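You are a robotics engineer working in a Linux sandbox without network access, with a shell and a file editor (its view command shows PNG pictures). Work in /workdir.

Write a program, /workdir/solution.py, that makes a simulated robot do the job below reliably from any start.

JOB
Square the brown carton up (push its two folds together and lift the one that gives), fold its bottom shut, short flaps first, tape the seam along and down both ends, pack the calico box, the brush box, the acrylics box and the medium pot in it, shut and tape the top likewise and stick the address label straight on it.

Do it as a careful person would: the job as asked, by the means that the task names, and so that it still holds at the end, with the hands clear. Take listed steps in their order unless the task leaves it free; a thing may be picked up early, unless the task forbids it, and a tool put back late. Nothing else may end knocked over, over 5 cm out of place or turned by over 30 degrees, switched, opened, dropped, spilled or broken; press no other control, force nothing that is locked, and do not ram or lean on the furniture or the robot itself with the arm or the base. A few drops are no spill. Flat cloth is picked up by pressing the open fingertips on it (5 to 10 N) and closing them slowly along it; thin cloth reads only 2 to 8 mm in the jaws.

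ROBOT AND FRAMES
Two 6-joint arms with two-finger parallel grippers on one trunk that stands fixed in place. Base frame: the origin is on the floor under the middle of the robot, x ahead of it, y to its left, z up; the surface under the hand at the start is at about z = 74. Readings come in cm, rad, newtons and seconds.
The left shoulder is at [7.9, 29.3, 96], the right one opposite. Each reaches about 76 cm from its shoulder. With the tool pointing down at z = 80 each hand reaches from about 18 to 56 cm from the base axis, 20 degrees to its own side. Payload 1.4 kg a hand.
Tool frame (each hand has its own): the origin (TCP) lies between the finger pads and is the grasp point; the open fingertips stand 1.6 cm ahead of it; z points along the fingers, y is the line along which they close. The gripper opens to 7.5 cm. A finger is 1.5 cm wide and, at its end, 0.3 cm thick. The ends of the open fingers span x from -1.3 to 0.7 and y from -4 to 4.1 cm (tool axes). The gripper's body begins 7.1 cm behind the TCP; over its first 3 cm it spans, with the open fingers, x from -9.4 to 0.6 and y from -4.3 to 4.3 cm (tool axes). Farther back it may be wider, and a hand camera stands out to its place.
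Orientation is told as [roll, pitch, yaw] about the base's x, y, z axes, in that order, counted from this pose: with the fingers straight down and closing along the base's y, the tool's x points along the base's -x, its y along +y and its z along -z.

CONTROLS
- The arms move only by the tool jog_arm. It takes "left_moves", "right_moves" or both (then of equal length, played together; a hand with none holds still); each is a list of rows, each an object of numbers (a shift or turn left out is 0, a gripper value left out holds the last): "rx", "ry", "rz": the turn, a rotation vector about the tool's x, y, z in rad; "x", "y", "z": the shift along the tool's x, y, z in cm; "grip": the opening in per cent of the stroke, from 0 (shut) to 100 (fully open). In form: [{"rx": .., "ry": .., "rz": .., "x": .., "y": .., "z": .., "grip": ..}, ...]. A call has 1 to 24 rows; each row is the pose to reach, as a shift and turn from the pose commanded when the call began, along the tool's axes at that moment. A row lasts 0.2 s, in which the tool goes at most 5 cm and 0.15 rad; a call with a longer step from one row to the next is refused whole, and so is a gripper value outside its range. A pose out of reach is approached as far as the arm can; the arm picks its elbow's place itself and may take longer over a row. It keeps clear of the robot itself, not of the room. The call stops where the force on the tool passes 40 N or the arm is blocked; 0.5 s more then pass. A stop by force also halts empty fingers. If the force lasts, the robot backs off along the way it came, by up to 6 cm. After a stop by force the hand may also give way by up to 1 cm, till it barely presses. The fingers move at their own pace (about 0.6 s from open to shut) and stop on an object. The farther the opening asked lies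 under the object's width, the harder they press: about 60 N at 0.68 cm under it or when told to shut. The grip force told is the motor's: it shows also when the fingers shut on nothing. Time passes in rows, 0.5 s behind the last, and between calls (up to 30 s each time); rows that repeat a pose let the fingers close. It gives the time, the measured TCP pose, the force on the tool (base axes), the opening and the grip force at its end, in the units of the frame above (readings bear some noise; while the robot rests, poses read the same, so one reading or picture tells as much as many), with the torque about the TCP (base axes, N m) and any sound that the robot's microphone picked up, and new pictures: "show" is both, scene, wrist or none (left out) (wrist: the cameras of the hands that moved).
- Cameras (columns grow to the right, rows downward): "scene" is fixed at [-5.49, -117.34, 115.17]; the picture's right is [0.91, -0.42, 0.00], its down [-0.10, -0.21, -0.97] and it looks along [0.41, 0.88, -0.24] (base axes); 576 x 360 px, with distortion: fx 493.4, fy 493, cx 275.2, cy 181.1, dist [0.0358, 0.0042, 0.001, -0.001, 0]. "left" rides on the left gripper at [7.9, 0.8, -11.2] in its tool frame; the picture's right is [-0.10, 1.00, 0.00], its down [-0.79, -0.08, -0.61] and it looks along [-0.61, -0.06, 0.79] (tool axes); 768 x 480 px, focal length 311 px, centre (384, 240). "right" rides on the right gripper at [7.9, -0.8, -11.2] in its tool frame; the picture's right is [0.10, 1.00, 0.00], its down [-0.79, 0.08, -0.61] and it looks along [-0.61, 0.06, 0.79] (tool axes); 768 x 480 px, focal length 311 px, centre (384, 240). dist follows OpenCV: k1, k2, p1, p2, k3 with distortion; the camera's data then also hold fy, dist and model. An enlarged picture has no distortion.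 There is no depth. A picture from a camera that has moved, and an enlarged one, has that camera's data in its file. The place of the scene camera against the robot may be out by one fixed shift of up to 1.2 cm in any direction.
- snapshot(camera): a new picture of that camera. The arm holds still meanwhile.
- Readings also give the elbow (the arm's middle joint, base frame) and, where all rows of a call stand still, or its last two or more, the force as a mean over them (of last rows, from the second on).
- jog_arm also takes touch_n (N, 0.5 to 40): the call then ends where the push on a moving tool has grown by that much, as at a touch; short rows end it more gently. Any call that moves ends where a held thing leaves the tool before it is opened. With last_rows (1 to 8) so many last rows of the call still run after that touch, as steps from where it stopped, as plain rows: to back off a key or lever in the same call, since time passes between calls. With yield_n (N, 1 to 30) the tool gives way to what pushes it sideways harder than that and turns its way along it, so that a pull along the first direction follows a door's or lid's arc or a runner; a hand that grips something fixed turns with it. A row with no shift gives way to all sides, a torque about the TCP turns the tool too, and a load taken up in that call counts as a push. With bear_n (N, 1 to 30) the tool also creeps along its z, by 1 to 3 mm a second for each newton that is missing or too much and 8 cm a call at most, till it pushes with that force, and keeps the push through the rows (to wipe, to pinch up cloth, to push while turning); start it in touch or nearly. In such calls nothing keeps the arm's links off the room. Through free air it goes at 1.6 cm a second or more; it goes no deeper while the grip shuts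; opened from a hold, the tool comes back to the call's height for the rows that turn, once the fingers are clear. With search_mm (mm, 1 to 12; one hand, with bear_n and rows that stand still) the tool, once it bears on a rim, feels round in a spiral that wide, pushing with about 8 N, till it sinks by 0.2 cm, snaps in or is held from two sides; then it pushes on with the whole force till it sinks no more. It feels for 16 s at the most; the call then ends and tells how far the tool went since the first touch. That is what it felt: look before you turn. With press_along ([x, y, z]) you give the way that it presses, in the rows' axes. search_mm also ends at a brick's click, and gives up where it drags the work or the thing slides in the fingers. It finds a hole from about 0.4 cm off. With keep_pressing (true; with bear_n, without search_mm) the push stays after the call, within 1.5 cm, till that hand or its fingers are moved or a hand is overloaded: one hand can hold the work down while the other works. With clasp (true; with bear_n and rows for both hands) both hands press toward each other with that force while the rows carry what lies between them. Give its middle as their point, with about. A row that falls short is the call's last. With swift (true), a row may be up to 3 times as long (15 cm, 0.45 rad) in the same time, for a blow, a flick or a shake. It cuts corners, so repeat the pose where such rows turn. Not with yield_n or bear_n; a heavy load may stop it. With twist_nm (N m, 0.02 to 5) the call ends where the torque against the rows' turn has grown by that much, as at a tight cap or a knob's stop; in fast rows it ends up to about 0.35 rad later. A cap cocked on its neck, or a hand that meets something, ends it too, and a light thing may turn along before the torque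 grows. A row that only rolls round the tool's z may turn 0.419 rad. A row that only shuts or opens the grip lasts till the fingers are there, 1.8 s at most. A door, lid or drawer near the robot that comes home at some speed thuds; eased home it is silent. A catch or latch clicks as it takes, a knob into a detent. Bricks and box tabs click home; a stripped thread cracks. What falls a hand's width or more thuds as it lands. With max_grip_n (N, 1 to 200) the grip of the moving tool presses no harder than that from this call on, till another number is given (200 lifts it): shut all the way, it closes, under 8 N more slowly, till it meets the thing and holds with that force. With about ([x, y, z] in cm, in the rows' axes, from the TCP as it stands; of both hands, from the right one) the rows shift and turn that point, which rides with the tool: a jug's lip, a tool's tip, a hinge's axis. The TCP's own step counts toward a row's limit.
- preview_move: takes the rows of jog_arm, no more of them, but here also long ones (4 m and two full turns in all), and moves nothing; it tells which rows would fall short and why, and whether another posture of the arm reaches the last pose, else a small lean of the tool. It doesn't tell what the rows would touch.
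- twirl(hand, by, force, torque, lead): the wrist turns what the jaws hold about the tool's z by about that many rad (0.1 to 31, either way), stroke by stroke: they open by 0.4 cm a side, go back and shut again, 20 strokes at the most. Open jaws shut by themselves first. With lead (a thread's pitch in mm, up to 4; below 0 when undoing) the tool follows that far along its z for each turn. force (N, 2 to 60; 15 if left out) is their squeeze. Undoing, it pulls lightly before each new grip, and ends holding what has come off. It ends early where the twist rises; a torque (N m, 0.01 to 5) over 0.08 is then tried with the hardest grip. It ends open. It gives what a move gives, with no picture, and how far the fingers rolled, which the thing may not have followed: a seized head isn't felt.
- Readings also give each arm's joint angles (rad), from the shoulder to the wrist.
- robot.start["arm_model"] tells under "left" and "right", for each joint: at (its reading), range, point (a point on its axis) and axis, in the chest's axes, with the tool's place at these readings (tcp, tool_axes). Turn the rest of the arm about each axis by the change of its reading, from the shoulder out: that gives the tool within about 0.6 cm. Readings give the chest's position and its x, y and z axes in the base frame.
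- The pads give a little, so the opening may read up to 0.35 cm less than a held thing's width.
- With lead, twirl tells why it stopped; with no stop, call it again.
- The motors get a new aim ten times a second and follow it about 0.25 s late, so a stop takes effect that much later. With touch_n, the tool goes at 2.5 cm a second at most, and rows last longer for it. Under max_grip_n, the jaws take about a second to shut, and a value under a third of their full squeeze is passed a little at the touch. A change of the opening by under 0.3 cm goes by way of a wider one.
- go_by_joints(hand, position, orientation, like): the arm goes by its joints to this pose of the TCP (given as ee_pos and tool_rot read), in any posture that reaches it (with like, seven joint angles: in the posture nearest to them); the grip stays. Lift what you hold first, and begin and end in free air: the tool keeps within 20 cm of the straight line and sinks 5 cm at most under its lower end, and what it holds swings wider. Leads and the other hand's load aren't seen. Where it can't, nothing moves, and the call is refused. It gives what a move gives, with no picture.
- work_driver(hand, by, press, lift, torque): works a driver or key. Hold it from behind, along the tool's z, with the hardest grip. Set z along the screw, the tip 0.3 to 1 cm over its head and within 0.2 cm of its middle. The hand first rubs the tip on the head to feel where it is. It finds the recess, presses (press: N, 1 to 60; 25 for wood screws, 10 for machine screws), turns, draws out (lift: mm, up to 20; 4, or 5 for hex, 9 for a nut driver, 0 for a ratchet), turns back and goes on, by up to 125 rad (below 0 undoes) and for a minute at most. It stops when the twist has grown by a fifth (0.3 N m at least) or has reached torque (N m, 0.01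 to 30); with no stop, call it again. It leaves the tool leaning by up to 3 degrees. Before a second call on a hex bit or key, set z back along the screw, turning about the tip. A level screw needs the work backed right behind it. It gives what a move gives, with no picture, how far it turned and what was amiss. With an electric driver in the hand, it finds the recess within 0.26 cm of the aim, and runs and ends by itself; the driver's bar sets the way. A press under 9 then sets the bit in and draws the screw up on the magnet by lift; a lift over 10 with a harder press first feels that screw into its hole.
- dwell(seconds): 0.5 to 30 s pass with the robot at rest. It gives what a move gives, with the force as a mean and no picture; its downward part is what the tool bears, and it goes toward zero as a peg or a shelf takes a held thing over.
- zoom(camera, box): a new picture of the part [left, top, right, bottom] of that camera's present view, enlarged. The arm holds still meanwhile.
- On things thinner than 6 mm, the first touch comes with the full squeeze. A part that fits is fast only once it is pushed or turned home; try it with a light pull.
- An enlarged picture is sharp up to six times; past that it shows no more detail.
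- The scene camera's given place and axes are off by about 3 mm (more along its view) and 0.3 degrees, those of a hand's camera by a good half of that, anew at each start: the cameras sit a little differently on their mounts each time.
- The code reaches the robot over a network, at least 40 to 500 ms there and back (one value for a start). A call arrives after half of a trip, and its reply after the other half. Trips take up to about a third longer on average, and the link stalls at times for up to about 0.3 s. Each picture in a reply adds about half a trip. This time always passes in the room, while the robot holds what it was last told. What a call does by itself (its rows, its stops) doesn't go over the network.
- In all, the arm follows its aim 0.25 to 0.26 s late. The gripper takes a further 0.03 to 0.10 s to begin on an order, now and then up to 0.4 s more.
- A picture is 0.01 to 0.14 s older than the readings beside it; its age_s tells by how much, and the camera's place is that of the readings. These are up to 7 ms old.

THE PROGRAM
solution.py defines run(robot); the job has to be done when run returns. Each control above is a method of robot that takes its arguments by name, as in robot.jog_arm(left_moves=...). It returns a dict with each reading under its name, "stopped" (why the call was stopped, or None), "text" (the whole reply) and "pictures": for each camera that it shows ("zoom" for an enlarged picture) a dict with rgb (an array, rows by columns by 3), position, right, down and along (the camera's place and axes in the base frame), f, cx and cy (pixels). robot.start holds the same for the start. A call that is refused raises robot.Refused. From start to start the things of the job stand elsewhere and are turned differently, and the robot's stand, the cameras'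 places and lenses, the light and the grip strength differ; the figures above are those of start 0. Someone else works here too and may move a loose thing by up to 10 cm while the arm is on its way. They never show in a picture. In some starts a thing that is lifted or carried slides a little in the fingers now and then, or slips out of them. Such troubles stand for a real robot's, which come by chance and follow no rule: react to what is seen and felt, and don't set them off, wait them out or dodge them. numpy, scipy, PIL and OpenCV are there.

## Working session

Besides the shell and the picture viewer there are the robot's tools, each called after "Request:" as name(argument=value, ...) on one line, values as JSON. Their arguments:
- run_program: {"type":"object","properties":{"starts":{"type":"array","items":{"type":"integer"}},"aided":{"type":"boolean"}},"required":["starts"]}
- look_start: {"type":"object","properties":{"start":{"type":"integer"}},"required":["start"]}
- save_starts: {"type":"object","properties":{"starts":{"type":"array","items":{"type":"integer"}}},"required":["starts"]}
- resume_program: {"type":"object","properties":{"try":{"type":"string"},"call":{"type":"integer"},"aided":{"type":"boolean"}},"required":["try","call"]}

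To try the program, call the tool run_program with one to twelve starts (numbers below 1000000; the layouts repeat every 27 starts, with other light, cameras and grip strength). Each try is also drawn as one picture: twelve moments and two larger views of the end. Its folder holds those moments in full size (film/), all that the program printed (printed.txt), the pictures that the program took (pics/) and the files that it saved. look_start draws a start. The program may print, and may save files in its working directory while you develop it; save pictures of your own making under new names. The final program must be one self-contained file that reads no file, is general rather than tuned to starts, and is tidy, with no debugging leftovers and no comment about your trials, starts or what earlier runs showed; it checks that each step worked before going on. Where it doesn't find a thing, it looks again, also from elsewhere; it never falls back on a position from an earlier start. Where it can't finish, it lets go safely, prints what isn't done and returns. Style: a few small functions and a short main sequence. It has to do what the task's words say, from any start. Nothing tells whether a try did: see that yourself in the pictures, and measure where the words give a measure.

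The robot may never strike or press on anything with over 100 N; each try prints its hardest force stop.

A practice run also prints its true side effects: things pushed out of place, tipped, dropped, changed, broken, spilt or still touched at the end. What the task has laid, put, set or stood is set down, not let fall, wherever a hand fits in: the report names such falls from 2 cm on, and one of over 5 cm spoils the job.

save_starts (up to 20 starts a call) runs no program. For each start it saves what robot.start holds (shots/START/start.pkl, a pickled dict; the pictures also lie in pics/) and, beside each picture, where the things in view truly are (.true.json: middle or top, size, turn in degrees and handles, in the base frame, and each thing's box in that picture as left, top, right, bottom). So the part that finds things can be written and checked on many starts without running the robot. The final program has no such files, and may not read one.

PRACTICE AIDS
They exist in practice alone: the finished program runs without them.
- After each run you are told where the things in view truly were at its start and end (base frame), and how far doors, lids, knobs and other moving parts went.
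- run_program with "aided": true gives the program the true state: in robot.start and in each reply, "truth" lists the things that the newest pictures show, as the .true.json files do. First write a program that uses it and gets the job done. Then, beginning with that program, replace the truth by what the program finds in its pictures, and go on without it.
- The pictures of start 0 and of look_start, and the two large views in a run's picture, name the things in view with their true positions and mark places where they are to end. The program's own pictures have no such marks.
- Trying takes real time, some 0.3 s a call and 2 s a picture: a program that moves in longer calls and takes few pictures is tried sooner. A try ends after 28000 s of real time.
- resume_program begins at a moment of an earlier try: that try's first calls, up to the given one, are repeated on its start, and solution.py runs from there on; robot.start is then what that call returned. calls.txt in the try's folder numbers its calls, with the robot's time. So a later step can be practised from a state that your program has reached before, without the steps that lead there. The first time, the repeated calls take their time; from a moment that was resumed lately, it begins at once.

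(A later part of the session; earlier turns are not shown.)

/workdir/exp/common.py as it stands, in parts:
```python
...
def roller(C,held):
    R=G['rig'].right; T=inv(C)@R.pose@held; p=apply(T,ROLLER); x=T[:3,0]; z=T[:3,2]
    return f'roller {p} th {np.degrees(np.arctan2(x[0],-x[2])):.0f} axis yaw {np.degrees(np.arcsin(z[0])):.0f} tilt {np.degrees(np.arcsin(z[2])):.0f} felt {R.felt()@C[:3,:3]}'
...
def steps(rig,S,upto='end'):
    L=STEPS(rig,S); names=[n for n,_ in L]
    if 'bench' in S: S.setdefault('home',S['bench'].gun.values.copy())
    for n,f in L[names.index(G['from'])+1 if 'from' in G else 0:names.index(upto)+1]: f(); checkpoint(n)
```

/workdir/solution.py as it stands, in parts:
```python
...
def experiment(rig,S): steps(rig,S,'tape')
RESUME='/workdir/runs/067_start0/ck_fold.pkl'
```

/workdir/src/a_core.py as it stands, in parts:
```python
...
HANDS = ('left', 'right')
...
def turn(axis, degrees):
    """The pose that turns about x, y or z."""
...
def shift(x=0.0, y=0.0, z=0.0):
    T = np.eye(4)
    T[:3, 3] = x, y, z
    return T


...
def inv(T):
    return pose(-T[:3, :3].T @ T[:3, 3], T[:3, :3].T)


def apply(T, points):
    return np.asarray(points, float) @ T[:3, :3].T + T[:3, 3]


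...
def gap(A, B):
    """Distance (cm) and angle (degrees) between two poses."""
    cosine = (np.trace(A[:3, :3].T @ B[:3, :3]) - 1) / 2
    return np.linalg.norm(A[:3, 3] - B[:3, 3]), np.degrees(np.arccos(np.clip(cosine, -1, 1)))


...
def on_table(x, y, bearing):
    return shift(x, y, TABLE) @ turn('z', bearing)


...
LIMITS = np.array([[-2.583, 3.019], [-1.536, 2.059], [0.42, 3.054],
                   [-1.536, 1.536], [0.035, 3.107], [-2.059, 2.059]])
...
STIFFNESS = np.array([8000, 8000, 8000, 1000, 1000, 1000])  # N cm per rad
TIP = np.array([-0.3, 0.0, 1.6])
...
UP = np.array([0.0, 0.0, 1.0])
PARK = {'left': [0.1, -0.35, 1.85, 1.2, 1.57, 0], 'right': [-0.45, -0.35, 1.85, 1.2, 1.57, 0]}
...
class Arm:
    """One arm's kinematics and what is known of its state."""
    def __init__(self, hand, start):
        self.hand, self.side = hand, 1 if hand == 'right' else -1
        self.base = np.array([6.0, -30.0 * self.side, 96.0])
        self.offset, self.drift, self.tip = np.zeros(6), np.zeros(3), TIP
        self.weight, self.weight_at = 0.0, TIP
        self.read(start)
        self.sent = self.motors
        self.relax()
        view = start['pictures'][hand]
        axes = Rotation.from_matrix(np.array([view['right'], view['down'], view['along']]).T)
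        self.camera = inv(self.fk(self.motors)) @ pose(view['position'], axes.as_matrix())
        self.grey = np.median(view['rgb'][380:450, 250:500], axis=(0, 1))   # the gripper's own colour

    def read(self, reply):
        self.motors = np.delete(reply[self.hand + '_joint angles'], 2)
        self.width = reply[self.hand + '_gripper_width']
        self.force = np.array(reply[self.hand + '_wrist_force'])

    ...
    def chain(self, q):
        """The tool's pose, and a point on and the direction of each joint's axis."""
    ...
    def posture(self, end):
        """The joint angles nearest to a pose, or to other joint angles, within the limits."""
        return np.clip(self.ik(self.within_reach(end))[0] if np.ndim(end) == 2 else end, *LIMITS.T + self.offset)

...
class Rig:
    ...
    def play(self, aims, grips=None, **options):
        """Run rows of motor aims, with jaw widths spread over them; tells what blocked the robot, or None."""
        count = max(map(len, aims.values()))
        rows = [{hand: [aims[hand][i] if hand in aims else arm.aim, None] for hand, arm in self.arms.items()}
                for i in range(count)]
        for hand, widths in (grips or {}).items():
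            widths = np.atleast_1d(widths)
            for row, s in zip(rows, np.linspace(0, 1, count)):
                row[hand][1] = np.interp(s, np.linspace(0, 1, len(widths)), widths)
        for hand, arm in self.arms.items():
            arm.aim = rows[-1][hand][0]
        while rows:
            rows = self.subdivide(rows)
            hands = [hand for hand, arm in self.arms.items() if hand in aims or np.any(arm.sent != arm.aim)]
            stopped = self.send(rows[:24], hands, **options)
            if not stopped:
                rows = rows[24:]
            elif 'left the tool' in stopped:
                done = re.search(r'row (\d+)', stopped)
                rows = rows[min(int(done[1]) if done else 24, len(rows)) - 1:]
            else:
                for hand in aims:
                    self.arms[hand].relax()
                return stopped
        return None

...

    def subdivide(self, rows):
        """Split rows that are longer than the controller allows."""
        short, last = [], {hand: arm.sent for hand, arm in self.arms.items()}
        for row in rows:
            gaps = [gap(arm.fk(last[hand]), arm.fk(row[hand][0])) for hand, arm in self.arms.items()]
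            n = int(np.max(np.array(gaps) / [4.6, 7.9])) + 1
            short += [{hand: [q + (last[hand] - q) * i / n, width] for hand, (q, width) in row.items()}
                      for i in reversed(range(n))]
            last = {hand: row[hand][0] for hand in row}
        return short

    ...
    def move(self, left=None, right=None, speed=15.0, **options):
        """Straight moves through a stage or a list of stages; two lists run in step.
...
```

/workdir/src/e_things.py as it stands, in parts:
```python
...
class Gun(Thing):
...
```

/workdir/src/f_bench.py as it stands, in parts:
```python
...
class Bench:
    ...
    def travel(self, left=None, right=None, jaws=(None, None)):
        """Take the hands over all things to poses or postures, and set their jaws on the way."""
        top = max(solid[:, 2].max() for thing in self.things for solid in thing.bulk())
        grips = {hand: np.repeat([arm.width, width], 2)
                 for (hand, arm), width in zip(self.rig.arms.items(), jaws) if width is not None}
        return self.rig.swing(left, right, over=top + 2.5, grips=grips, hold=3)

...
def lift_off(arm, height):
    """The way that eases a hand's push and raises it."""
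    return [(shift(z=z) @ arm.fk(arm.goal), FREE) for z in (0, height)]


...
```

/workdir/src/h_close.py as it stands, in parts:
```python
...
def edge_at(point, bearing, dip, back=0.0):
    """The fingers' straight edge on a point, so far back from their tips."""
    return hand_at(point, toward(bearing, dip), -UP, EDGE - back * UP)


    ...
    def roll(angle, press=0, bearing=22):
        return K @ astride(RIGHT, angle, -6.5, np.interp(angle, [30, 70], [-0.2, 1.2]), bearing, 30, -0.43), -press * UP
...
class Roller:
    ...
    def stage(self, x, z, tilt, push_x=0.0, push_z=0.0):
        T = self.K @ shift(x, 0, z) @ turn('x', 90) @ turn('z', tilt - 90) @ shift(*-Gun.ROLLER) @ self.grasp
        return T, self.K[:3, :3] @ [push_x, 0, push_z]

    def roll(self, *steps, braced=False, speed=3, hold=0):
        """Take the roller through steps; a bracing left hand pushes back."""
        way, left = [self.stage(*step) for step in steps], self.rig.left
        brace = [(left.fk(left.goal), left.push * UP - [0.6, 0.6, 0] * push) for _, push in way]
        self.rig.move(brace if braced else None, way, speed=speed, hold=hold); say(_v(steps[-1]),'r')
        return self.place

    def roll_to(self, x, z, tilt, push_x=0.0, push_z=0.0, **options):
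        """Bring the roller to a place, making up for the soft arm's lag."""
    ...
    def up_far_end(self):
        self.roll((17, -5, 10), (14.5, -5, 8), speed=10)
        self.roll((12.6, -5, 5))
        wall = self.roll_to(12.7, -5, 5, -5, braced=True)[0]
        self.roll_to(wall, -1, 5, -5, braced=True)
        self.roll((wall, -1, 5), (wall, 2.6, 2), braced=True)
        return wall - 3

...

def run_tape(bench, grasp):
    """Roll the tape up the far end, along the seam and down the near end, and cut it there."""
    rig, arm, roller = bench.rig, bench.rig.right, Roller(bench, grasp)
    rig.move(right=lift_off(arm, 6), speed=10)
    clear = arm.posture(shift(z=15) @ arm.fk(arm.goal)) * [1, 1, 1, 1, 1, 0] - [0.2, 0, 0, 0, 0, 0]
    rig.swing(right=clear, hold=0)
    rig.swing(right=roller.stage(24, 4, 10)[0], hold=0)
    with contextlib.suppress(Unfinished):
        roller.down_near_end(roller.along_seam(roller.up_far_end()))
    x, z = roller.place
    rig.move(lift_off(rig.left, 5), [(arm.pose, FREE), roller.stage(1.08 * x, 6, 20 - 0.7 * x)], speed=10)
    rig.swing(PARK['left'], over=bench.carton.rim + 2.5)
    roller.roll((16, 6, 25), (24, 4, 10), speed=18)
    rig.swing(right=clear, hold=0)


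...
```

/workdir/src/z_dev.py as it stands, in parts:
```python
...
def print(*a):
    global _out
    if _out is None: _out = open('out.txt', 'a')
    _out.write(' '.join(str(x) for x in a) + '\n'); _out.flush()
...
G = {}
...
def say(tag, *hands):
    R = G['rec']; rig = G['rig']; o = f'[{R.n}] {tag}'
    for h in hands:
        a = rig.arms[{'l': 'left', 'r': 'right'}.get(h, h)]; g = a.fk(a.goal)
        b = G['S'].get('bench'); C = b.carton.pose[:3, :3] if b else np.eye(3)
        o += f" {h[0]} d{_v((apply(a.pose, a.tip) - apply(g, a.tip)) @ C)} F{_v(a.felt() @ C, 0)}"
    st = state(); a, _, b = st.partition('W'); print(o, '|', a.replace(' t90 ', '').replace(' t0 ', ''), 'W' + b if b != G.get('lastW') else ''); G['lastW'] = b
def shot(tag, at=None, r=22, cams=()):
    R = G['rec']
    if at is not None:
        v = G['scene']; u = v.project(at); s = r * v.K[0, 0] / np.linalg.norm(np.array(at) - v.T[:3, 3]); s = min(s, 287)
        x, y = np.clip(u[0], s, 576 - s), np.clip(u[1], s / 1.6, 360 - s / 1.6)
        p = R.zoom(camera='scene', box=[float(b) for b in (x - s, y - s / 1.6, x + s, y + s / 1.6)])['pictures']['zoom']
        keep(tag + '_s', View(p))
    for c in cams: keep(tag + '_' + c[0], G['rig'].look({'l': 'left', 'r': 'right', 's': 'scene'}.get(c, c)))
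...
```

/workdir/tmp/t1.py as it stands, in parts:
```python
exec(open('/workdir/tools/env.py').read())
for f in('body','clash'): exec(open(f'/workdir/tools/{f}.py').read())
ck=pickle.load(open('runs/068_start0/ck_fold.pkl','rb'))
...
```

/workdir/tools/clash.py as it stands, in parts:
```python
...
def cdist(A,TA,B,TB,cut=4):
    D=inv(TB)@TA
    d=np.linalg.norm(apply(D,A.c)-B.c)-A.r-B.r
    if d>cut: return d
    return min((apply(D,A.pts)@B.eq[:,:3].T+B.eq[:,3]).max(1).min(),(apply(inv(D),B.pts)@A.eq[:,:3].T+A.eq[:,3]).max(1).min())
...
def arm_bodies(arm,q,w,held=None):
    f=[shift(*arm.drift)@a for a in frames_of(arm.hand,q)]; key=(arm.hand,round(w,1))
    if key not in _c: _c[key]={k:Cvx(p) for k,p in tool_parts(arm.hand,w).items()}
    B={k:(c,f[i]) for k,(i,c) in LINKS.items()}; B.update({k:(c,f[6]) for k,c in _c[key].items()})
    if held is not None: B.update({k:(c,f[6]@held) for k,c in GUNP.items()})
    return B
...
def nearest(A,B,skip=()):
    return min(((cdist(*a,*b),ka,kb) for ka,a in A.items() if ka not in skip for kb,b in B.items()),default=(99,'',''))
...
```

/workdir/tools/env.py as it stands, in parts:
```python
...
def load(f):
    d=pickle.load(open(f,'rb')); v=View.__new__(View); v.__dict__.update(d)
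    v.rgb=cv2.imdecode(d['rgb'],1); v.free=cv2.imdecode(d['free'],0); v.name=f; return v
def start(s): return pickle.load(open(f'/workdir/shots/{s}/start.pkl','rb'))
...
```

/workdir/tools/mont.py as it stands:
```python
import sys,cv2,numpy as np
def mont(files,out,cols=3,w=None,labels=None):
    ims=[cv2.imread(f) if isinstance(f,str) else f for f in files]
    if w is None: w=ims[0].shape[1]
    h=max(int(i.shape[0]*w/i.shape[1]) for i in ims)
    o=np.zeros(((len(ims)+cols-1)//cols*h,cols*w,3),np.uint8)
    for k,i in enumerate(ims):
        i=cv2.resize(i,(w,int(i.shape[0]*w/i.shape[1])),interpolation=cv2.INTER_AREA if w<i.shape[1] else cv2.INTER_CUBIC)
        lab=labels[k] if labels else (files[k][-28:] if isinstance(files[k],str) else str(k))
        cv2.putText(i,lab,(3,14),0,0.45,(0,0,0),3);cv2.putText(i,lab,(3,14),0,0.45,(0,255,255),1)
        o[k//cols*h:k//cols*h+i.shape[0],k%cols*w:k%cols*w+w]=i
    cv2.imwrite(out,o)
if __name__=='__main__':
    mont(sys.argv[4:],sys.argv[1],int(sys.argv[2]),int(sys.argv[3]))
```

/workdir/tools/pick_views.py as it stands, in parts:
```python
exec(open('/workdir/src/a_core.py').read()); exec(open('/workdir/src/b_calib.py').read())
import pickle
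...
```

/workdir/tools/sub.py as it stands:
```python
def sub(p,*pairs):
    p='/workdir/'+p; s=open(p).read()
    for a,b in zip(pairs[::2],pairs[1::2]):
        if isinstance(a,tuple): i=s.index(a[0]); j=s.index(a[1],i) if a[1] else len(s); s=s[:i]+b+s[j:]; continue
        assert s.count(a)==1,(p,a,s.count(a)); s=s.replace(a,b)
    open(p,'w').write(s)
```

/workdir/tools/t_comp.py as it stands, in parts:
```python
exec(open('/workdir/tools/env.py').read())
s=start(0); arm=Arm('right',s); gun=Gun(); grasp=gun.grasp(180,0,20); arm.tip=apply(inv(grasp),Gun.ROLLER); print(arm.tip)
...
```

```bash
cd /workdir && ./show 2 640 '1[3-9]*'
```

```text
06:50:58
## runs/070_start0
[122] find tape g  s0.75 58.1,-47.6,42.3  err -.3,.3,-.7 
[128] find tape g  s0.77 58.3,-47.4,43.8  err -.1,.3,1.8 
[132] 14.5,-5.0,8.0 r d-1.4,.1,-.6 F1,0,-0 | t90  W88 F 90 88 ? 90
[133] 12.6,-5.0,5.0 r d.5,.2,-.1 F-0,0,-1 | t90  
[134] 12.7,-5.0,5.0,-5.0,0.0 r d.5,.5,.0 F-5,-0,-1 | t90  
   [135] !! heard: rip, rip
[135] 13.2,-1.0,5.0,-5.0,0.0 r d-.1,-.5,-.5 F-4,1,-1 | t90  
[136] 13.2,-0.7,5.0,-5.0,0.0 r d0,-.6,-.7 F-4,1,-1 | t90  
[137] 13.2,2.6,2.0 r d-.9,0,-.1 F0,0,-2 | t90  
[138] 10.2,2.4,0.0,0.0,0.0 r d-1.1,.1,-.3 F0,1,-2 | t90  
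[139] 10.9,2.6,0.0,0.0,0.0 r d-.7,-.5,-.4 F0,1,-2 | t90  
[140] 10.2,1.0,0.0 r d-1.0,.3,.3 F0,1,-3 | t90  
   [141] !! heard: rip
[141] 10.2,1.3,0.0,-0.2,-7.0 r d-1.3,.1,-.1 F0,1,-9 | t90  W88 F 90 90 ? 90
   [142] !! heard: rip
[142] 11.0,1.3,0.0,-0.2,-7.0 r d-2.1,.0,-.1 F1,0,-8 | t90  
[143] 11.8,1.3,0.0,-0.2,-7.0 r d-2.9,.0,-.1 F1,-0,-8 | t90  
[144] 12.6,1.3,0.0,-0.2,-7.0 r d-3.5,.0,-.2 F1,-1,-8 | t90  
   [145] !! heard: rip, rip
[145] 5.5,1.1,10.0,-0.2,-7.0 r d.4,.1,.1 F-0,1,-9 | t90  
   [147] !! heard: rip, rip, rip
[147] -2.0,1.3,25.0,-0.2,-7.0 r d.3,-.4,.3 F-0,-0,-6 | t90  
   [148] !! heard: rip
[148] -8.0,1.5,40.0,-0.2,-7.0 r d.8,-.4,.2 F-1,-1,-5 | t90  
   [149] !! heard: rip
[149] -8.5,1.5,40.0,-0.2,-7.0 r d1.1,-.6,.3 F-2,-1,-5 | t90  
[150] -8.8,1.5,40.0,-0.2,-7.0 r d1.1,-.7,.3 F-2,-1,-6 | t90  
   [151] !! heard: rip
[151] -9.7,1.8,45.0,-0.2,-7.0 r d.6,-.9,-.1 F-1,0,-5 | t90  
[152] -10.0,1.8,45.0,-0.2,-7.0 r d.7,-.9,0 F-1,-0,-6 | t90  
[153] -13.5,1.3,50.0 r d-.3,-.3,.3 F1,1,0 | t90  
   [154] !! left hand out of reach, approached as far as the arm can: row 6 (row 6: the arm would meet the other arm; short by 1.0 cm and 0.035 rad) / the left forearm leant on something, up to 5 N
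[154] brace l d-.4,.8,.6 F5,-2,-17 | t90  
   [155] !! the left forearm leant on something, up to 5 N
[155] -13.5,-1.4,50.0,0.0,0.0 r d-.7,.3,1.5 F3,3,-3 | t90  
   [156] !! right hand out of reach, approached as far as the arm can: row 1 (row 1: the arm would meet the other arm; short by 0.7 cm and 0.0 rad)
[156] -13.1,-2.3,50.0,0.0,0.0 r d-1.0,-.1,2.1 F9,10,-8 | t90  
   [157] !! right hand out of reach, approached as far as the arm can: row 2 (row 2: the arm would meet the other arm; short by 0.4 cm and 0.0 rad)
[157] -12.7,-3.0,50.0,0.0,0.0 r d-1.3,-.1,2.2 F11,13,-10 | t90  
   [158] !! right hand out of reach, approached as far as the arm can: row 1 (row 1: the arm would meet the other arm; short by 0.4 cm and 0.0 rad)
[158] -12.4,-3.3,50.0,0.0,0.0 r d-1.5,-.2,2.4 F13,15,-11 | t90  
[159] -12.3,-1.4,50.0 r d-.6,-1.5,1.4 F12,14,-10 | t90  
   [160] !! the left forearm leant on something, up to 5 N
[160] -12.9,-1.4,50.0,6.0,0.0 r d2.4,-3.4,3.8 F16,13,-10 | t90  
   [161] !! left hand out of reach, approached as far as the arm can: row 1 (row 1: the arm would meet the other arm; short by 3.4 cm and 0.122 rad) / the left forearm leant on something, up to 4 N
   [163] !! heard: snap
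[163] 24.0,4.0,10.0 r d-2.5,-9.6,18.0 F49,36,-65 | t90  
[166] laid r d4.5,-13.5,27.1 F22,39,-16 | t90  W88 F 90 ? ? ?
   [167] !! heard: thud, thud
   [168] !! heard: thud
[170] find carton  s0.74 46.2,-15.9,-44.5,88.7 84,73,96,85  88 F 90 90 ? 90
   [174] !! right hand out of reach, approached as far as the arm can: row 19 (row 19: joint 4 at its end (1 is at the shoulder); short by 0.7 cm and 0.087 rad)
tape 36,1,0,2,2,3,53,52,52,51,53,53,56,53,53,54,52,53
== checkpoint tape at call 175, 411 s, real 177
end 175 calls 411 s real 177 cpu 3
```

View /workdir/tmp/a.png

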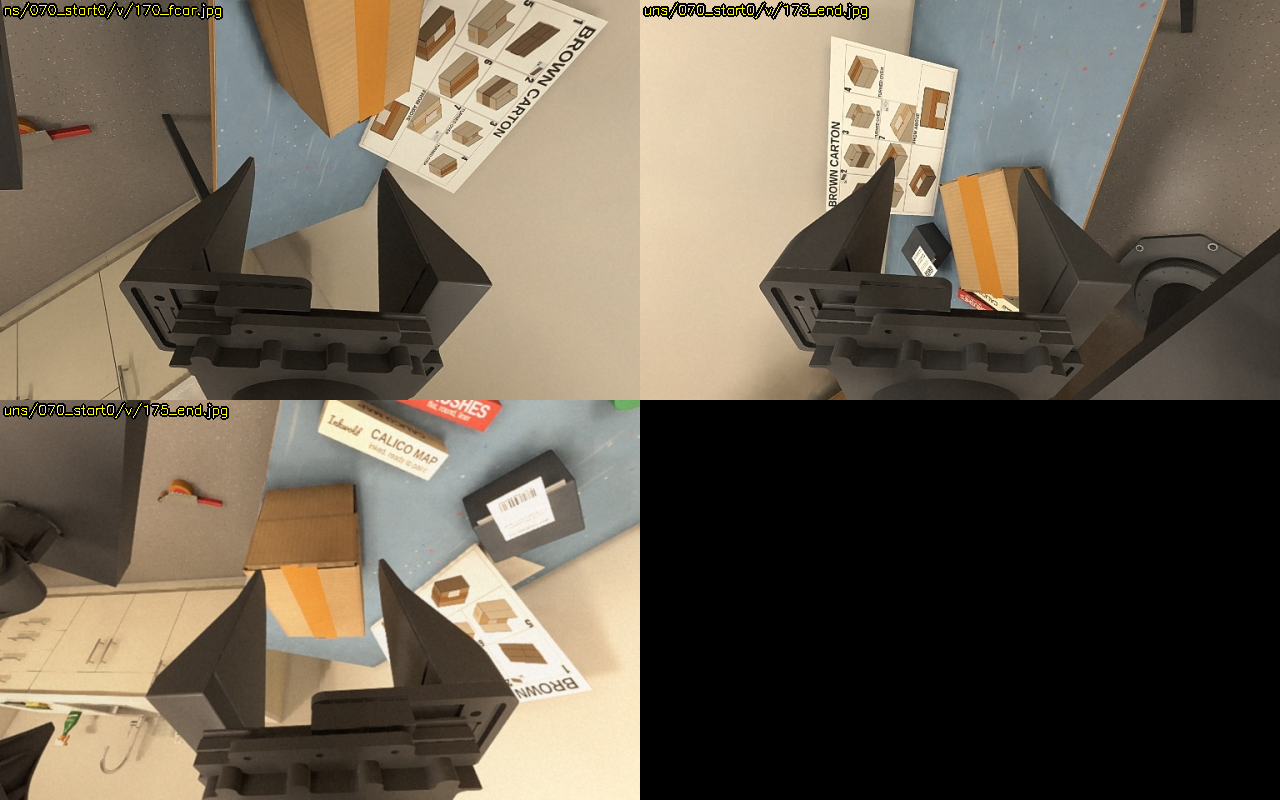

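```bash
cd /workdir && cat tools/body.py tools/clash.py; grep -n -i "brace" exp/*.py | tail -8 | cut -c1-260
```

```text
# boxes (frame index, lo, hi) of the arm; frames: 0 J1,1 upper,2 fore,3 J4,4 J5,5 J6,6 tool
def frames_of(hand,q):
    s=1 if hand=='right' else -1; d=np.degrees(q)
    links=[shift(6,-30*s,96)@turn('z',s*d[0]),shift(2)@turn('y',d[1]),shift(z=26.4)@turn('y',d[2]),shift(-6,0,24.5)@turn('y',d[3]),shift(z=7.4)@turn('x',s*(d[4]-90)),turn('z',s*d[5]),shift(4.4,0,16.63)]
    return list(itertools.accumulate(links,np.matmul))
def corners(lo,hi): return np.array([[a,b,c] for a in(lo[0],hi[0]) for b in(lo[1],hi[1]) for c in(lo[2],hi[2])],float)
def cyl(axis,c,r,a,b):
    o=[]
    for t in np.arange(10)*np.pi/5:
        for e in(a,b):
            p=np.array(c,float); p[axis]=e; p[(axis+1)%3]+=r*np.cos(t); p[(axis+2)%3]+=r*np.sin(t); o.append(p)
    return np.array(o)
def tool_parts(hand,w):
    s=1 if hand=='left' else -1; h=w/2
    tipp=np.r_[corners((-1.0,h,1.7),(0.6,h+.3,1.7)),corners((-2.9,h,-2),(0.6,h+.8,-2))]
    base=np.r_[corners((-2.9,h,-2),(0.6,h+.8,-2)),corners((-9.2,h,-7.1),(0.6,h+2.1,-6.3))]
    return dict(tipA=tipp,tipB=tipp*[1,-1,1],finA=base,finB=base*[1,-1,1],body=corners((-9.4,-4.4,-10),(0.6,4.4,-7.1)),motor=cyl(2,(-4.4,0,0),2.95,-19.5,-10),
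      cam=corners((7.1,0.8*s-1.1,-12.9),(9.6,0.8*s+1.1,-10.4)),stalk=corners((-2,0.4*s-.8,-12),(8,0.4*s+.8,-11)))
def parts(hand,q,w):
    f=frames_of(hand,q)
    P=dict(upper=apply(f[1],corners((-3.2,-4,-3),(3.2,4,29.5))),fore=apply(f[2],corners((-8.6,-2.8,2),(-3.4,2.8,22))),elbow=apply(f[2],corners((-8.6,-4,-3),(3,4,6))),
      j4=apply(f[3],cyl(1,(0,0,0),3.1,-3.6,3.6)),j5=apply(f[3],cyl(0,(0,0,7.4),3.1,-9,-3)),br=apply(f[3],corners((-7,-3.5,-1),(0,3.5,5))))
    P.update({k:apply(f[6],v) for k,v in tool_parts(hand,w).items()}); return P
def draw_parts(im,v,P,col=(0,255,0)):
    for p in P.values(): cv2.polylines(im,[cv2.convexHull(v.project(p).astype(np.int32))],True,col,1,cv2.LINE_AA)
from scipy.spatial import ConvexHull
class Cvx:
    def __init__(s,P,step=1.2):
        P=np.array(P,float); h=ConvexHull(P); s.eq=np.unique(h.equations.round(4),axis=0); pts=[P[h.vertices]]
        E={}
        for f,e in zip(h.simplices,h.equations):
            for a,b in((0,1),(1,2),(0,2)): E.setdefault(tuple(sorted((f[a],f[b]))),[]).append(e)
        for (a,b),e in E.items():
            if len(e)==2 and abs(e[0][:3]@e[1][:3])>0.999: continue
            n=int(np.linalg.norm(P[a]-P[b])/step); pts.append(np.linspace(P[a],P[b],n+2)[1:-1])
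        s.pts=np.concatenate(pts); s.c=P.mean(0); s.r=np.linalg.norm(P-s.c,axis=1).max(); s.P=P
def cdist(A,TA,B,TB,cut=4):
    D=inv(TB)@TA
    d=np.linalg.norm(apply(D,A.c)-B.c)-A.r-B.r
    if d>cut: return d
    return min((apply(D,A.pts)@B.eq[:,:3].T+B.eq[:,3]).max(1).min(),(apply(inv(D),B.pts)@A.eq[:,:3].T+A.eq[:,3]).max(1).min())
_c={}
LINKS=dict(upper=(1,corners((-3.2,-4,-3),(3.2,4,29.5))),fore=(2,corners((-8.6,-2.8,2),(-3.4,2.8,22))),elbow=(2,corners((-8.6,-4,-3),(3,4,6))),j4=(3,cyl(1,(0,0,0),3.1,-3.6,3.6)),j5=(3,cyl(0,(0,0,7.4),3.1,-9,-3)),br=(3,corners((-7,-3.5,-1),(0,3.5,5))))
LINKS={k:(i,Cvx(p)) for k,(i,p) in LINKS.items()}
GUNP={k:Cvx(p) for k,p in dict(ghandle=corners((-15.35,-2.8,1),(-3.4,-.6,4.8)),groll=cyl(2,(3.7,1,0),5.3,0,5.8),groller=cyl(2,(14.15,-5.05,0),1.2,0.2,5.3),gplate=np.array([[x,y,z] for x,y in((-3.8,2.8),(-3.8,-2.4),(14,-5.4),(12.5,-2.3)) for z in(0,.3)])).items()}
def arm_bodies(arm,q,w,held=None):
    f=[shift(*arm.drift)@a for a in frames_of(arm.hand,q)]; key=(arm.hand,round(w,1))
    if key not in _c: _c[key]={k:Cvx(p) for k,p in tool_parts(arm.hand,w).items()}
    B={k:(c,f[i]) for k,(i,c) in LINKS.items()}; B.update({k:(c,f[6]) for k,c in _c[key].items()})
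    if held is not None: B.update({k:(c,f[6]@held) for k,c in GUNP.items()})
    return B
TRUNK={'trunk':(Cvx(cyl(2,(0,0,0),6,60,135)),np.eye(4)),'beam':(Cvx(corners((-4,-36,80),(11,36,90))),np.eye(4))}
def nearest(A,B,skip=()):
    return min(((cdist(*a,*b),ka,kb) for ka,a in A.items() if ka not in skip for kb,b in B.items()),default=(99,'',''))
def lowest(A,skip=()): return min((apply(T,c.P)[:,2].min()-74,k,'table') for k,(c,T) in A.items() if k not in skip)
_W={}
def carton_bodies(K,up=(0,0),down=(0,0)):
    # K: centre of the walls, x along the length, z toward 'up' flaps; (short,long) angles
    B={}
    for n,a,half,wid in(('far',0,11.35,7.5),('lft',90,7.85,11),('near',180,11.35,7.5),('rgt',270,7.85,11)):
        if wid not in _W: _W[wid]=Cvx(corners((-.35,-wid,-4.8),(0,wid,4.8))),Cvx(corners((-.35,-wid+.3,0),(0,wid-.3,7.3)))
        T=K@turn('z',a)@shift(half); B['w'+n]=(_W[wid][0],T)
        B['u'+n]=(_W[wid][1],T@shift(z=4.8)@turn('y',-up[wid>8])); B['d'+n]=(_W[wid][1],T@turn('x',180)@shift(z=4.8)@turn('y',-down[wid>8]))
    return B
def truth_bodies(T):
    return {k:(Cvx(corners(-np.array(t['size'])/2-1e-2,np.array(t['size'])/2)),shift(*t['centre'])@turn('z',t['yaw'])) for k,t in T.items() if k in('calico box','brush box','acrylics box','medium pot','label feeder','address label')}
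```

View /workdir/runs/070_start0/film.png

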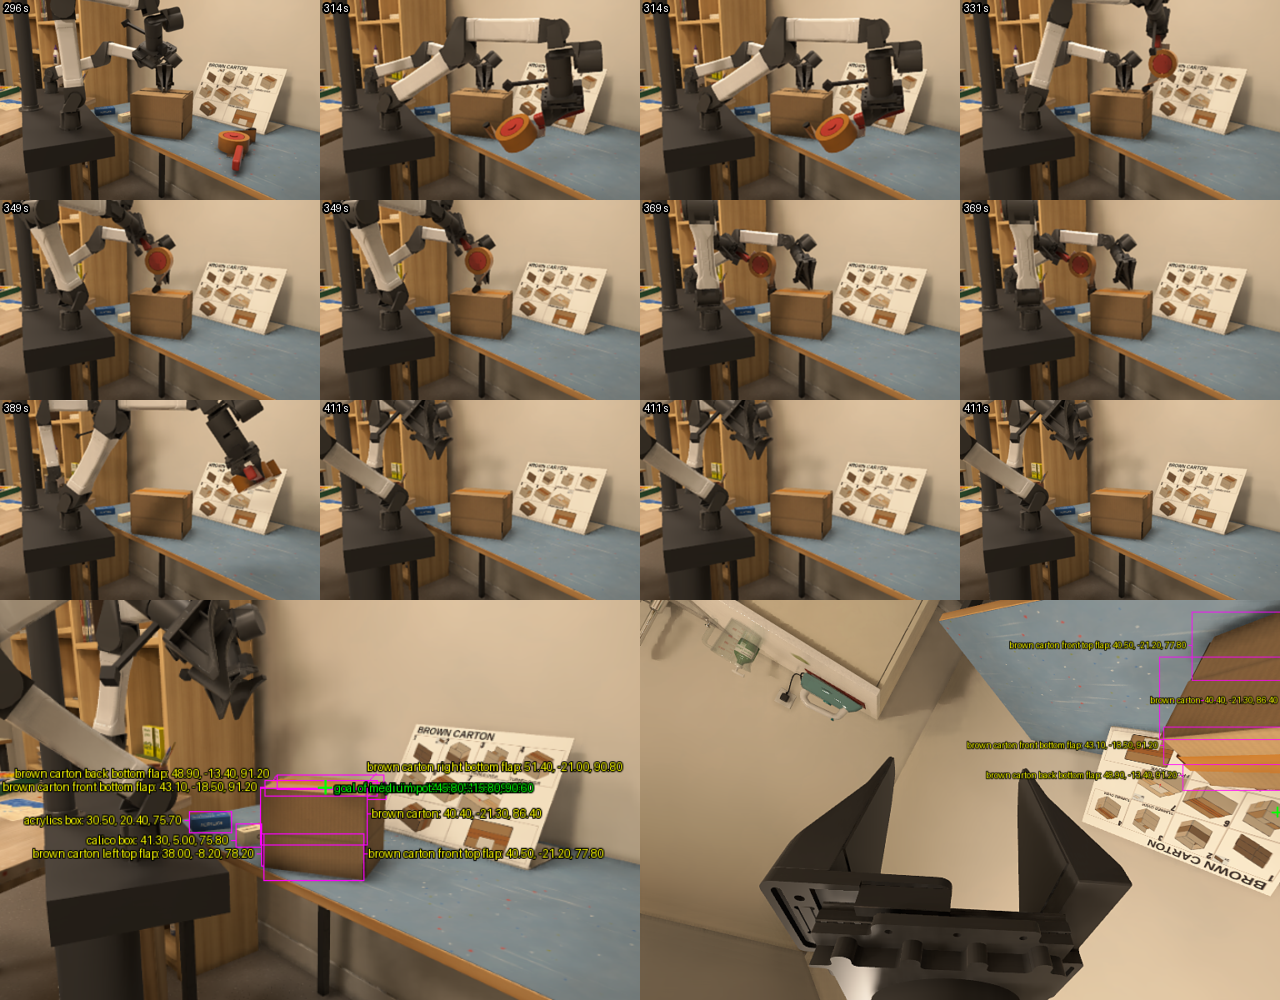

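```bash
cd /workdir && cat > tools/t_brace.py <<'EOF'
exec(open('/workdir/tools/env.py').read())
for f in('body','clash'): exec(open(f'/workdir/tools/{f}.py').read())
s=start(0); L,R=Arm('left',s),Arm('right',s); ck=pickle.load(open('/workdir/runs/067_start0/ck_fold.pkl','rb'))
print('offsets',np.degrees(ck['arms']['left']['offset']),np.degrees(ck['arms']['right']['offset']))
grasp=Gun().grasp(180,0,20)
for run,ns in(('070',(153,154,156,158,160)),('068',(101,103))):
  for n,k,r in pickle.load(open(f'/workdir/runs/{run}_start0/log.pkl','rb')):
    if n in ns and k=='jog_arm':
        q=[np.delete(r[h+'_joint angles'],2) for h in HANDS]; t=[a+ck['arms'][h]['offset'] for a,h in zip(q,HANDS)]
        A=arm_bodies(L,q[0],1); B=arm_bodies(R,q[1],2.1)
        print(n,[(round(float(d),1),a,b) for d,a,b in sorted((cdist(*a,*b,cut=20),ka,kb) for ka,a in A.items() for kb,b in B.items())[:3]],nearest(arm_bodies(L,t[0],1),arm_bodies(R,t[1],2.1,inv(grasp))))
def gunq(K,x,z,tilt,yaw=0): return R.posture(K@shift(x,0,z)@turn('z',yaw)@turn('x',90)@turn('z',tilt-90)@shift(*-Gun.ROLLER)@grasp)
for x,y,b,d in((3.5,3.5,-50,40),(3.5,5,-70,30),(0,5,-70,35),(0,5,-85,30),(-3,5,-85,35),(-3,5,-100,30),(0,4,-90,20),(3,4,-80,20),(0,5,-90,45)):
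    o=''
    for st,rim in(((44.3,-15,-42),17.55),((46,-16,-45),17.55),((46,-16,-45),10.3)):
        K=on_table(*st)@shift(z=rim); T=K@edge_at([x,y,0],b,d); q=L.posture(T); A=arm_bodies(L,q,1)
        m=[min(min(cdist(*a,*c,cut=12) for a in A.values() for c in arm_bodies(R,gunq(K,-13,z,50),2.1,h).values()) for z in(1,-5)) for h in(None,inv(grasp))]
        Tq,p,a=L.chain(q); J=np.cross(a,apply(Tq,TIP)-p); aim=q+J@[0,0,-13]/STIFFNESS
        o+=f' | lean {gap(T,Tq)[1]:.0f} arm {m[0]:.1f} gun {m[1]:.1f} lim {np.minimum(aim-LIMITS[:,0],LIMITS[:,1]-aim).min():.2f}'
    print((x,y,b,d),o)
EOF
python3 tools/t_brace.py
```

```text
offsets [-0.61  0.44 -0.11  0.06 -2.21 -0.19] [-0.89  0.4  -1.05 -1.36 -2.79  6.22]
153 [(6.7, 'elbow', 'tipA'), (6.7, 'elbow', 'tipB'), (7.0, 'upper', 'tipA')] (np.float64(4.002070812383232), 'upper', 'tipB')
154 [(3.0, 'elbow', 'tipA'), (3.3, 'elbow', 'tipB'), (3.6, 'upper', 'tipA')] (np.float64(1.740506369448247), 'elbow', 'ghandle')
156 [(2.7, 'elbow', 'tipA'), (3.0, 'upper', 'tipA'), (3.4, 'elbow', 'tipB')] (np.float64(1.6866798865967811), 'upper', 'ghandle')
158 [(2.6, 'elbow', 'tipA'), (3.2, 'upper', 'tipA'), (3.2, 'elbow', 'tipB')] (np.float64(1.4994627051471903), 'upper', 'ghandle')
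160 [(3.8, 'elbow', 'tipA'), (4.2, 'elbow', 'tipB'), (4.2, 'fore', 'tipB')] (np.float64(1.5612266760242608), 'upper', 'ghandle')
101 [(2.9, 'j5', 'elbow'), (3.4, 'body', 'elbow'), (3.5, 'j5', 'upper')] (np.float64(3.0846145557314095), 'j5', 'elbow')
103 [(2.9, 'j5', 'elbow'), (3.5, 'body', 'elbow'), (3.6, 'j5', 'upper')] (np.float64(3.3017724473582186), 'j5', 'elbow')
(3.5, 3.5, -50, 40)  | lean 1 arm 3.5 gun 3.2 lim 0.11 | lean 9 arm 2.4 gun 1.5 lim 0.26 | lean 4 arm 2.5 gun 1.6 lim 0.21
(3.5, 5, -70, 30)  | lean 10 arm 5.6 gun 4.9 lim 0.18 | lean 17 arm 4.2 gun 3.1 lim 0.26 | lean 14 arm 4.4 gun 3.0 lim 0.24
(0, 5, -70, 35)  | lean 6 arm 5.6 gun 5.0 lim 0.20 | lean 11 arm 4.2 gun 3.2 lim 0.14 | lean 9 arm 4.8 gun 3.1 lim 0.20
(0, 5, -85, 30)  | lean 16 arm 6.2 gun 4.6 lim 0.19 | lean 21 arm 4.8 gun 3.8 lim 0.12 | lean 20 arm 5.5 gun 3.5 lim 0.28
(-3, 5, -85, 35)  | lean 11 arm 6.0 gun 2.8 lim 0.21 | lean 17 arm 4.5 gun 2.1 lim 0.14 | lean 14 arm 5.5 gun 2.4 lim 0.21
(-3, 5, -100, 30)  | lean 23 arm 6.3 gun 2.4 lim 0.17 | lean 29 arm 5.3 gun 1.9 lim 0.12 | lean 26 arm 5.3 gun 1.7 lim 0.14
(0, 4, -90, 20)  | lean 19 arm 6.4 gun 4.7 lim 0.24 | lean 24 arm 5.2 gun 4.1 lim 0.21 | lean 23 arm 5.4 gun 3.7 lim 0.24
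(3, 4, -80, 20)  | lean 14 arm 6.1 gun 5.2 lim 0.28 | lean 20 arm 4.8 gun 3.7 lim 0.21 | lean 19 arm 4.9 gun 3.7 lim 0.22
(0, 5, -90, 45)  | lean 20 arm 4.6 gun 3.6 lim 0.14 | lean 26 arm 3.0 gun 2.6 lim 0.10 | lean 23 arm 3.5 gun 2.3 lim 0.23
```

```bash
cd /workdir && for f in $(grep -l snap runs/*/out.txt | head -12); do echo $f; grep -B1 -A1 'snap' $f | cut -c1-130 | tail -4; done | tail -42
```

```text
runs/032_start22/out.txt
[91 170s] down | r [ 43.3 -16.8  92.6] d[0.8 1.  2.1] a[ 3.6 -2.8 -0.5] F[-4.  1. 18.] w6.7 | C[39.6, -21.1, 86.4] y-43 t90 W 92 8
[92 172s] snap | r [ 43.3 -16.8  92.1] d[0.8 1.  1.7] a[ 3.7 -2.7 -0.8] F[-4.  0. 17.] w6.24 | C[39.5, -21.3, 86.4] y-43 t90 W 92 
[94 173s] w | r [ 43.3 -16.6  92.2] d[0.9 1.1 2.1] a[ 4.1 -2.8 -1. ] F[-4.  0. 14.] w6.3 | C[39.7, -21.1, 86.4] y-43 t90 W 92 88 9
runs/053_start22/out.txt
--
[165 290s] cut | l [ 46.6 -14.2  92.4] d[0.1 0.4 0.1] a[-0.4 -1.2  0.2] F[ 1. -0. 13.] w1.02 | C[37.5, -23.5, 86.4] y-41 t90 W 92?
   [166] !! heard: snap
166 (-18, -5, 22, 0, 0) roller [-17.8  -0.3  12.2] th 23 axis yaw 1 tilt 1 felt [-1.4 -3.1  4.2]
runs/054_start22/out.txt
== checkpoint down at call 153, 274 s, real 20
   [154] !! heard: snap
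154 (-13, -5, 30, 2, 0) roller [-12.6  -0.2  12.5] th 31 axis yaw 1 tilt -0 felt [-0.3 -2.8  2.2]
runs/067_start0/out.txt
--
[151] (-15, -5, 30) r d.1,-.8,.1 F0,0,1 | C3.5,.5 y8 t90 W92 F 90 90 90 90
   [152] !! heard: snap
[154] (25, 4, 10) r d.5,-1.0,-.5 F0,1,-2 | t90 W92 F 90 90 90 90
runs/068_start0/out.txt
[140] aside | C.2,.2 y-1 t90 W87 F 90 90 90 41
   [141] !! heard: snap
[141] -8.0,0.6,43.0,-0.5,-7.0 r d-3.2,-.1,-2.1 F1,1,-7 | C1.0,.5 y-1 t90 W88 F 89 54 88 43
runs/069_start0/out.txt
[139] 10.3,1.0,12.0,0.0,-7.0 r d2.3,-3.1,-3.8 F-3,-1,1 | C.0,.0 y-0 t90 W88 F 90 88 90 90
   [140] !! heard: snap
[140] 10.3,-2.8,12.0,0.0,-7.0 r d2.3,-3.0,-3.6 F-3,-1,1 | C.0,.0 y-0 t90 W88 F 90 88 90 90
runs/070_start0/out.txt
   [161] !! left hand out of reach, approached as far as the arm can: row 1 (row 1: the arm would meet the other arm; short by 3.4
   [163] !! heard: snap
[163] 24.0,4.0,10.0 r d-2.5,-9.6,18.0 F49,36,-65 | t90  
```

```bash
cd /workdir && grep -h 'out of reach' runs/06[0-8]*/out.txt | cut -c1-220 | head -3; cat > tmp/e.py <<'EOF'
exec(open('tools/sub.py').read())
sub('src/a_core.py',("        for hand, arm in self.arms.items():\n            arm.read(self.reply)","    def subdivide"),'''        stopped = self.reply['stopped']
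        for hand, arm in self.arms.items():
            arm.read(self.reply)
            arm.sent = arm.motors if stopped else rows[-1][hand][0]
            arm.astray = not stopped and (arm.astray or hand + ' hand out of reach' in self.reply['text'])
            if arm.astray:
                self.anchor(arm)
        return stopped

    def anchor(self, arm):
        """Rows that fall short leave the commanded pose unknown: make it the measured one."""
        arm.sent = arm.motors + arm.give + arm.lead / 2
        position, orientation, like = (self.reply[arm.hand + key] for key in ('_ee_pos', '_tool_rot', '_joint angles'))
        with contextlib.suppress(self.robot.Refused):
            self.robot.go_by_joints(hand=arm.hand, position=position, orientation=orientation, like=like)
            arm.sent, arm.astray = arm.motors, False

''','        self.sent = self.motors\n','        self.sent, self.astray = self.motors, False\n')
sub('src/h_close.py',("        T = self.K @ shift(x, 0, z) @ turn('x', 90)","    def roll(self"),'''        away = np.interp(x, [-12.3, -10.5], [8, 0])   # from the left elbow
        T = self.K @ shift(x, 0, z) @ turn('x', 90 + away) @ turn('z', tilt - 90) @ shift(*-Gun.ROLLER)
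        return T @ self.grasp, self.K[:3, :3] @ [push_x, 0, push_z]

''',("        self.roll_to(wall, -1, 5, -5","def run_tape"),'''        self.roll_to(wall, -0.8, 5, -5, braced=True)
        self.roll((wall, -0.8, 5), (wall, 2.4, 2), braced=True)
        self.K = self.K @ shift(wall - 12.65)

    def along_seam(self):
        self.roll_to(9.6, 2.3, 0)
        x, top = self.roll((9.7, 1, 0), hold=2)
        top = self.roll((x, top, 0, -0.3, -7), hold=2)[1]
        top = self.roll_to(5.7, top, 10, -0.5, -7)[1]
        self.rig.move(lift_off(self.rig.left, 2) + [self.K @ edge_at([0, 9, 2], -72, 15)])
        for x, tilt in ((-2, 25), (-7.5, 38), (-9.6, 42)):
            top = self.roll_to(x, top, tilt, -0.8, -7.5, speed=4)[1]
        return top

    def down_near_end(self, top):
        brace = self.K @ edge_at([1, 4.5, 0], -78, 25)
        self.roll((*self.place, 42), (-11.5, top + 0.3, 45), (-13.5, top - 0.8, 47))
        self.rig.move([shift(z=2) @ brace, brace, (brace, -13 * UP)], speed=8); say('brace','l')
        self.roll_to(-13.5, -1.4, 47)
        wall = self.roll((-12.3, -1.4, 47), hold=2)[0]
        wall = self.roll_to(wall, -1.4, 47, 6, braced=True)[0]
        self.roll_to(wall, -5.6, 47, 6, braced=True); shot('down',self.K[:3,3],18)
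        self.roll((wall, -5.3, 47, 2), (wall - 0.4, -5.3, 28, 2), (wall - 2.4, -5, 28), braced=True, speed=4)


''',"        roller.down_near_end(roller.along_seam(roller.up_far_end()))","        roller.up_far_end()\n        roller.down_near_end(roller.along_seam())")
EOF
python3 tmp/e.py; cat > exp/t.py <<'EOF'
def experiment(rig,S):
    steps(rig,S,'tape')
    if G.get('dry'): return
    S['bench'].travel(**PARK); a=rig.left; q=a.aim
    rig.play({'left':[q+[0,0,0,.1*k,0,0] for k in range(1,7)]}); print('astray',a.astray)
    S['bench'].travel(left=np.add(PARK['left'],[.2,.1,-.1,-.3,0,0])); say('after','l'); print(np.degrees(a.sent-a.motors))
EOF
./mk exp/t.py runs/067_start0/ck_fold.pkl | grep  'LR\|rK\|EXC' | cut -c1-100
```

```text
   [100] !! left hand out of reach, approached as far as the arm can: row 24 (row 24: the arm would meet the other arm; short by 1.0 cm and 0.105 rad)
   [101] !! left hand out of reach, approached as far as the arm can: row 1 (row 1: the arm would meet the other arm; short by 1.1 cm and 0.105 rad)
   roll_to>roll 137 LR 2.0 tipA-groller @13/13
   run_tape>along_seam 138 LR 2.0 tipA-groller @2/9
   down_near_end>roll 145 rK 2.0 motor-trunk @16/16
   roll_to>roll 147 rK 2.0 motor-trunk @2/6
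```

Request:
resume_program(try="067_start0", call=120, aided=true)

```text
start 0: the program ran to its end; ended at 421 s after 54 calls; force stops 0; side effects: none; picture: runs/071_start0/film.png
truly, at the start (base frame, cm): brown carton middle [52.0, -15.9, 74.2], turned -97.0 degrees; calico box middle [40.8, 2.0, 75.8], turned 14.0 degrees; brown carton inside top [47.8, -15.3, 81.8], turned -97.0 degrees; brush box middle [42.7, 11.3, 75.0], turned 22.0 degrees; acrylics box middle [30.5, 20.4, 75.7], turned 176.0 degrees; medium pot middle [58.1, 25.1, 75.9], turned -75.0 degrees; address label middle [61.5, 11.3, 81.5], turned -99.0 degrees; brown carton front bottom flap middle [43.4, -14.8, 74.2], turned to 0.0 degrees (shut 90.0, open 0.0); brown carton back bottom flap middle [41.5, -29.6, 75.1], turned to 0.0 degrees (shut 90.0, open 0.0); brown carton left bottom flap middle [44.3, -11.3, 74.8], turned to 0.0 degrees (shut 90.0, open 0.0); brown carton right bottom flap middle [41.5, -33.2, 74.4], turned to -0.0 degrees (shut 90.0, open 0.0); brown carton back wall middle [50.1, -30.7, 75.1], turned to 178.0 degrees (shut 90.0, open 0.0); brown carton left wall middle [52.5, -12.4, 74.8], turned to 2.0 degrees (shut 90.0, open 0.0); brown carton right wall middle [49.7, -34.2, 74.4], turned to 2.0 degrees (shut 90.0, open 0.0); brown carton front top flap middle [60.6, -17.0, 74.2], turned to 0.0 degrees (shut 90.0, open 0.0); brown carton back top flap middle [58.7, -31.8, 75.1], turned to 0.0 degrees (shut 90.0, open 0.0)
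truly, at the end (base frame, cm): brown carton middle [39.9, -20.8, 86.4], turned -43.0 degrees; calico box middle [41.3, 5.0, 75.8], turned 15.0 degrees; brown carton inside top [45.1, -15.2, 90.6], turned -43.0 degrees; brush box middle [42.6, 11.5, 75.0], turned 21.0 degrees; acrylics box middle [30.5, 20.4, 75.7], turned 176.0 degrees; address label middle [61.5, 11.3, 81.5], turned -99.0 degrees; brown carton front bottom flap middle [42.5, -18.0, 91.2], turned to 90.1 degrees (shut 90.0, open 0.0); brown carton right bottom flap middle [50.9, -20.3, 90.8], turned to 90.0 degrees (shut 90.0, open 0.0); brown carton left bottom flap middle [39.8, -10.5, 90.8], turned to 90.0 degrees (shut 90.0, open 0.0); brown carton left wall middle [37.2, -7.8, 86.4], turned to 87.4 degrees (shut 90.0, open 0.0); brown carton front top flap middle [39.9, -20.8, 77.8], turned to 0.9 degrees (shut 90.0, open 0.0); brown carton right wall middle [53.6, -23.0, 86.4], turned to 87.4 degrees (shut 90.0, open 0.0); brown carton back bottom flap middle [48.2, -12.8, 91.2], turned to 90.3 degrees (shut 90.0, open 0.0); brown carton back wall middle [50.8, -10.0, 86.4], turned to 92.6 degrees (shut 90.0, open 0.0); brown carton left top flap middle [37.2, -7.8, 78.2], turned to 0.0 degrees (shut 90.0, open 0.0); brown carton right top flap middle [53.6, -23.0, 78.2], turned to -0.0 degrees (shut 90.0, open 0.0)
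truly, parts that move: brown carton front bottom flap turns from 90 (shut) to 0 (open) degrees: 0 at the start, 0 to 90.3 on the way, 90.1 at the end; brown carton back bottom flap turns from 90 (shut) to 0 (open) degrees: 0 at the start, 0 to 90.3 on the way, 90.3 at the end; brown carton left bottom flap turns from 90 (shut) to 0 (open) degrees: 0 at the start, 0 to 90 on the way, 90 at the end; brown carton right bottom flap turns from 90 (shut) to 0 (open) degrees: -0 at the start, -0 to 90 on the way, 90 at the end; brown carton back wall turns from 90 (shut) to 0 (open) degrees: 178 at the start, 92.5 to 178 on the way, 92.6 at the end; brown carton left wall turns from 90 (shut) to 0 (open) degrees: 2 at the start, 2 to 87.5 on the way, 87.4 at the end; brown carton right wall turns from 90 (shut) to 0 (open) degrees: 2 at the start, 2 to 87.5 on the way, 87.4 at the end; brown carton front top flap turns from 90 (shut) to 0 (open) degrees: 0 at the start, 0 to 4.4 on the way, 0.9 at the end
```

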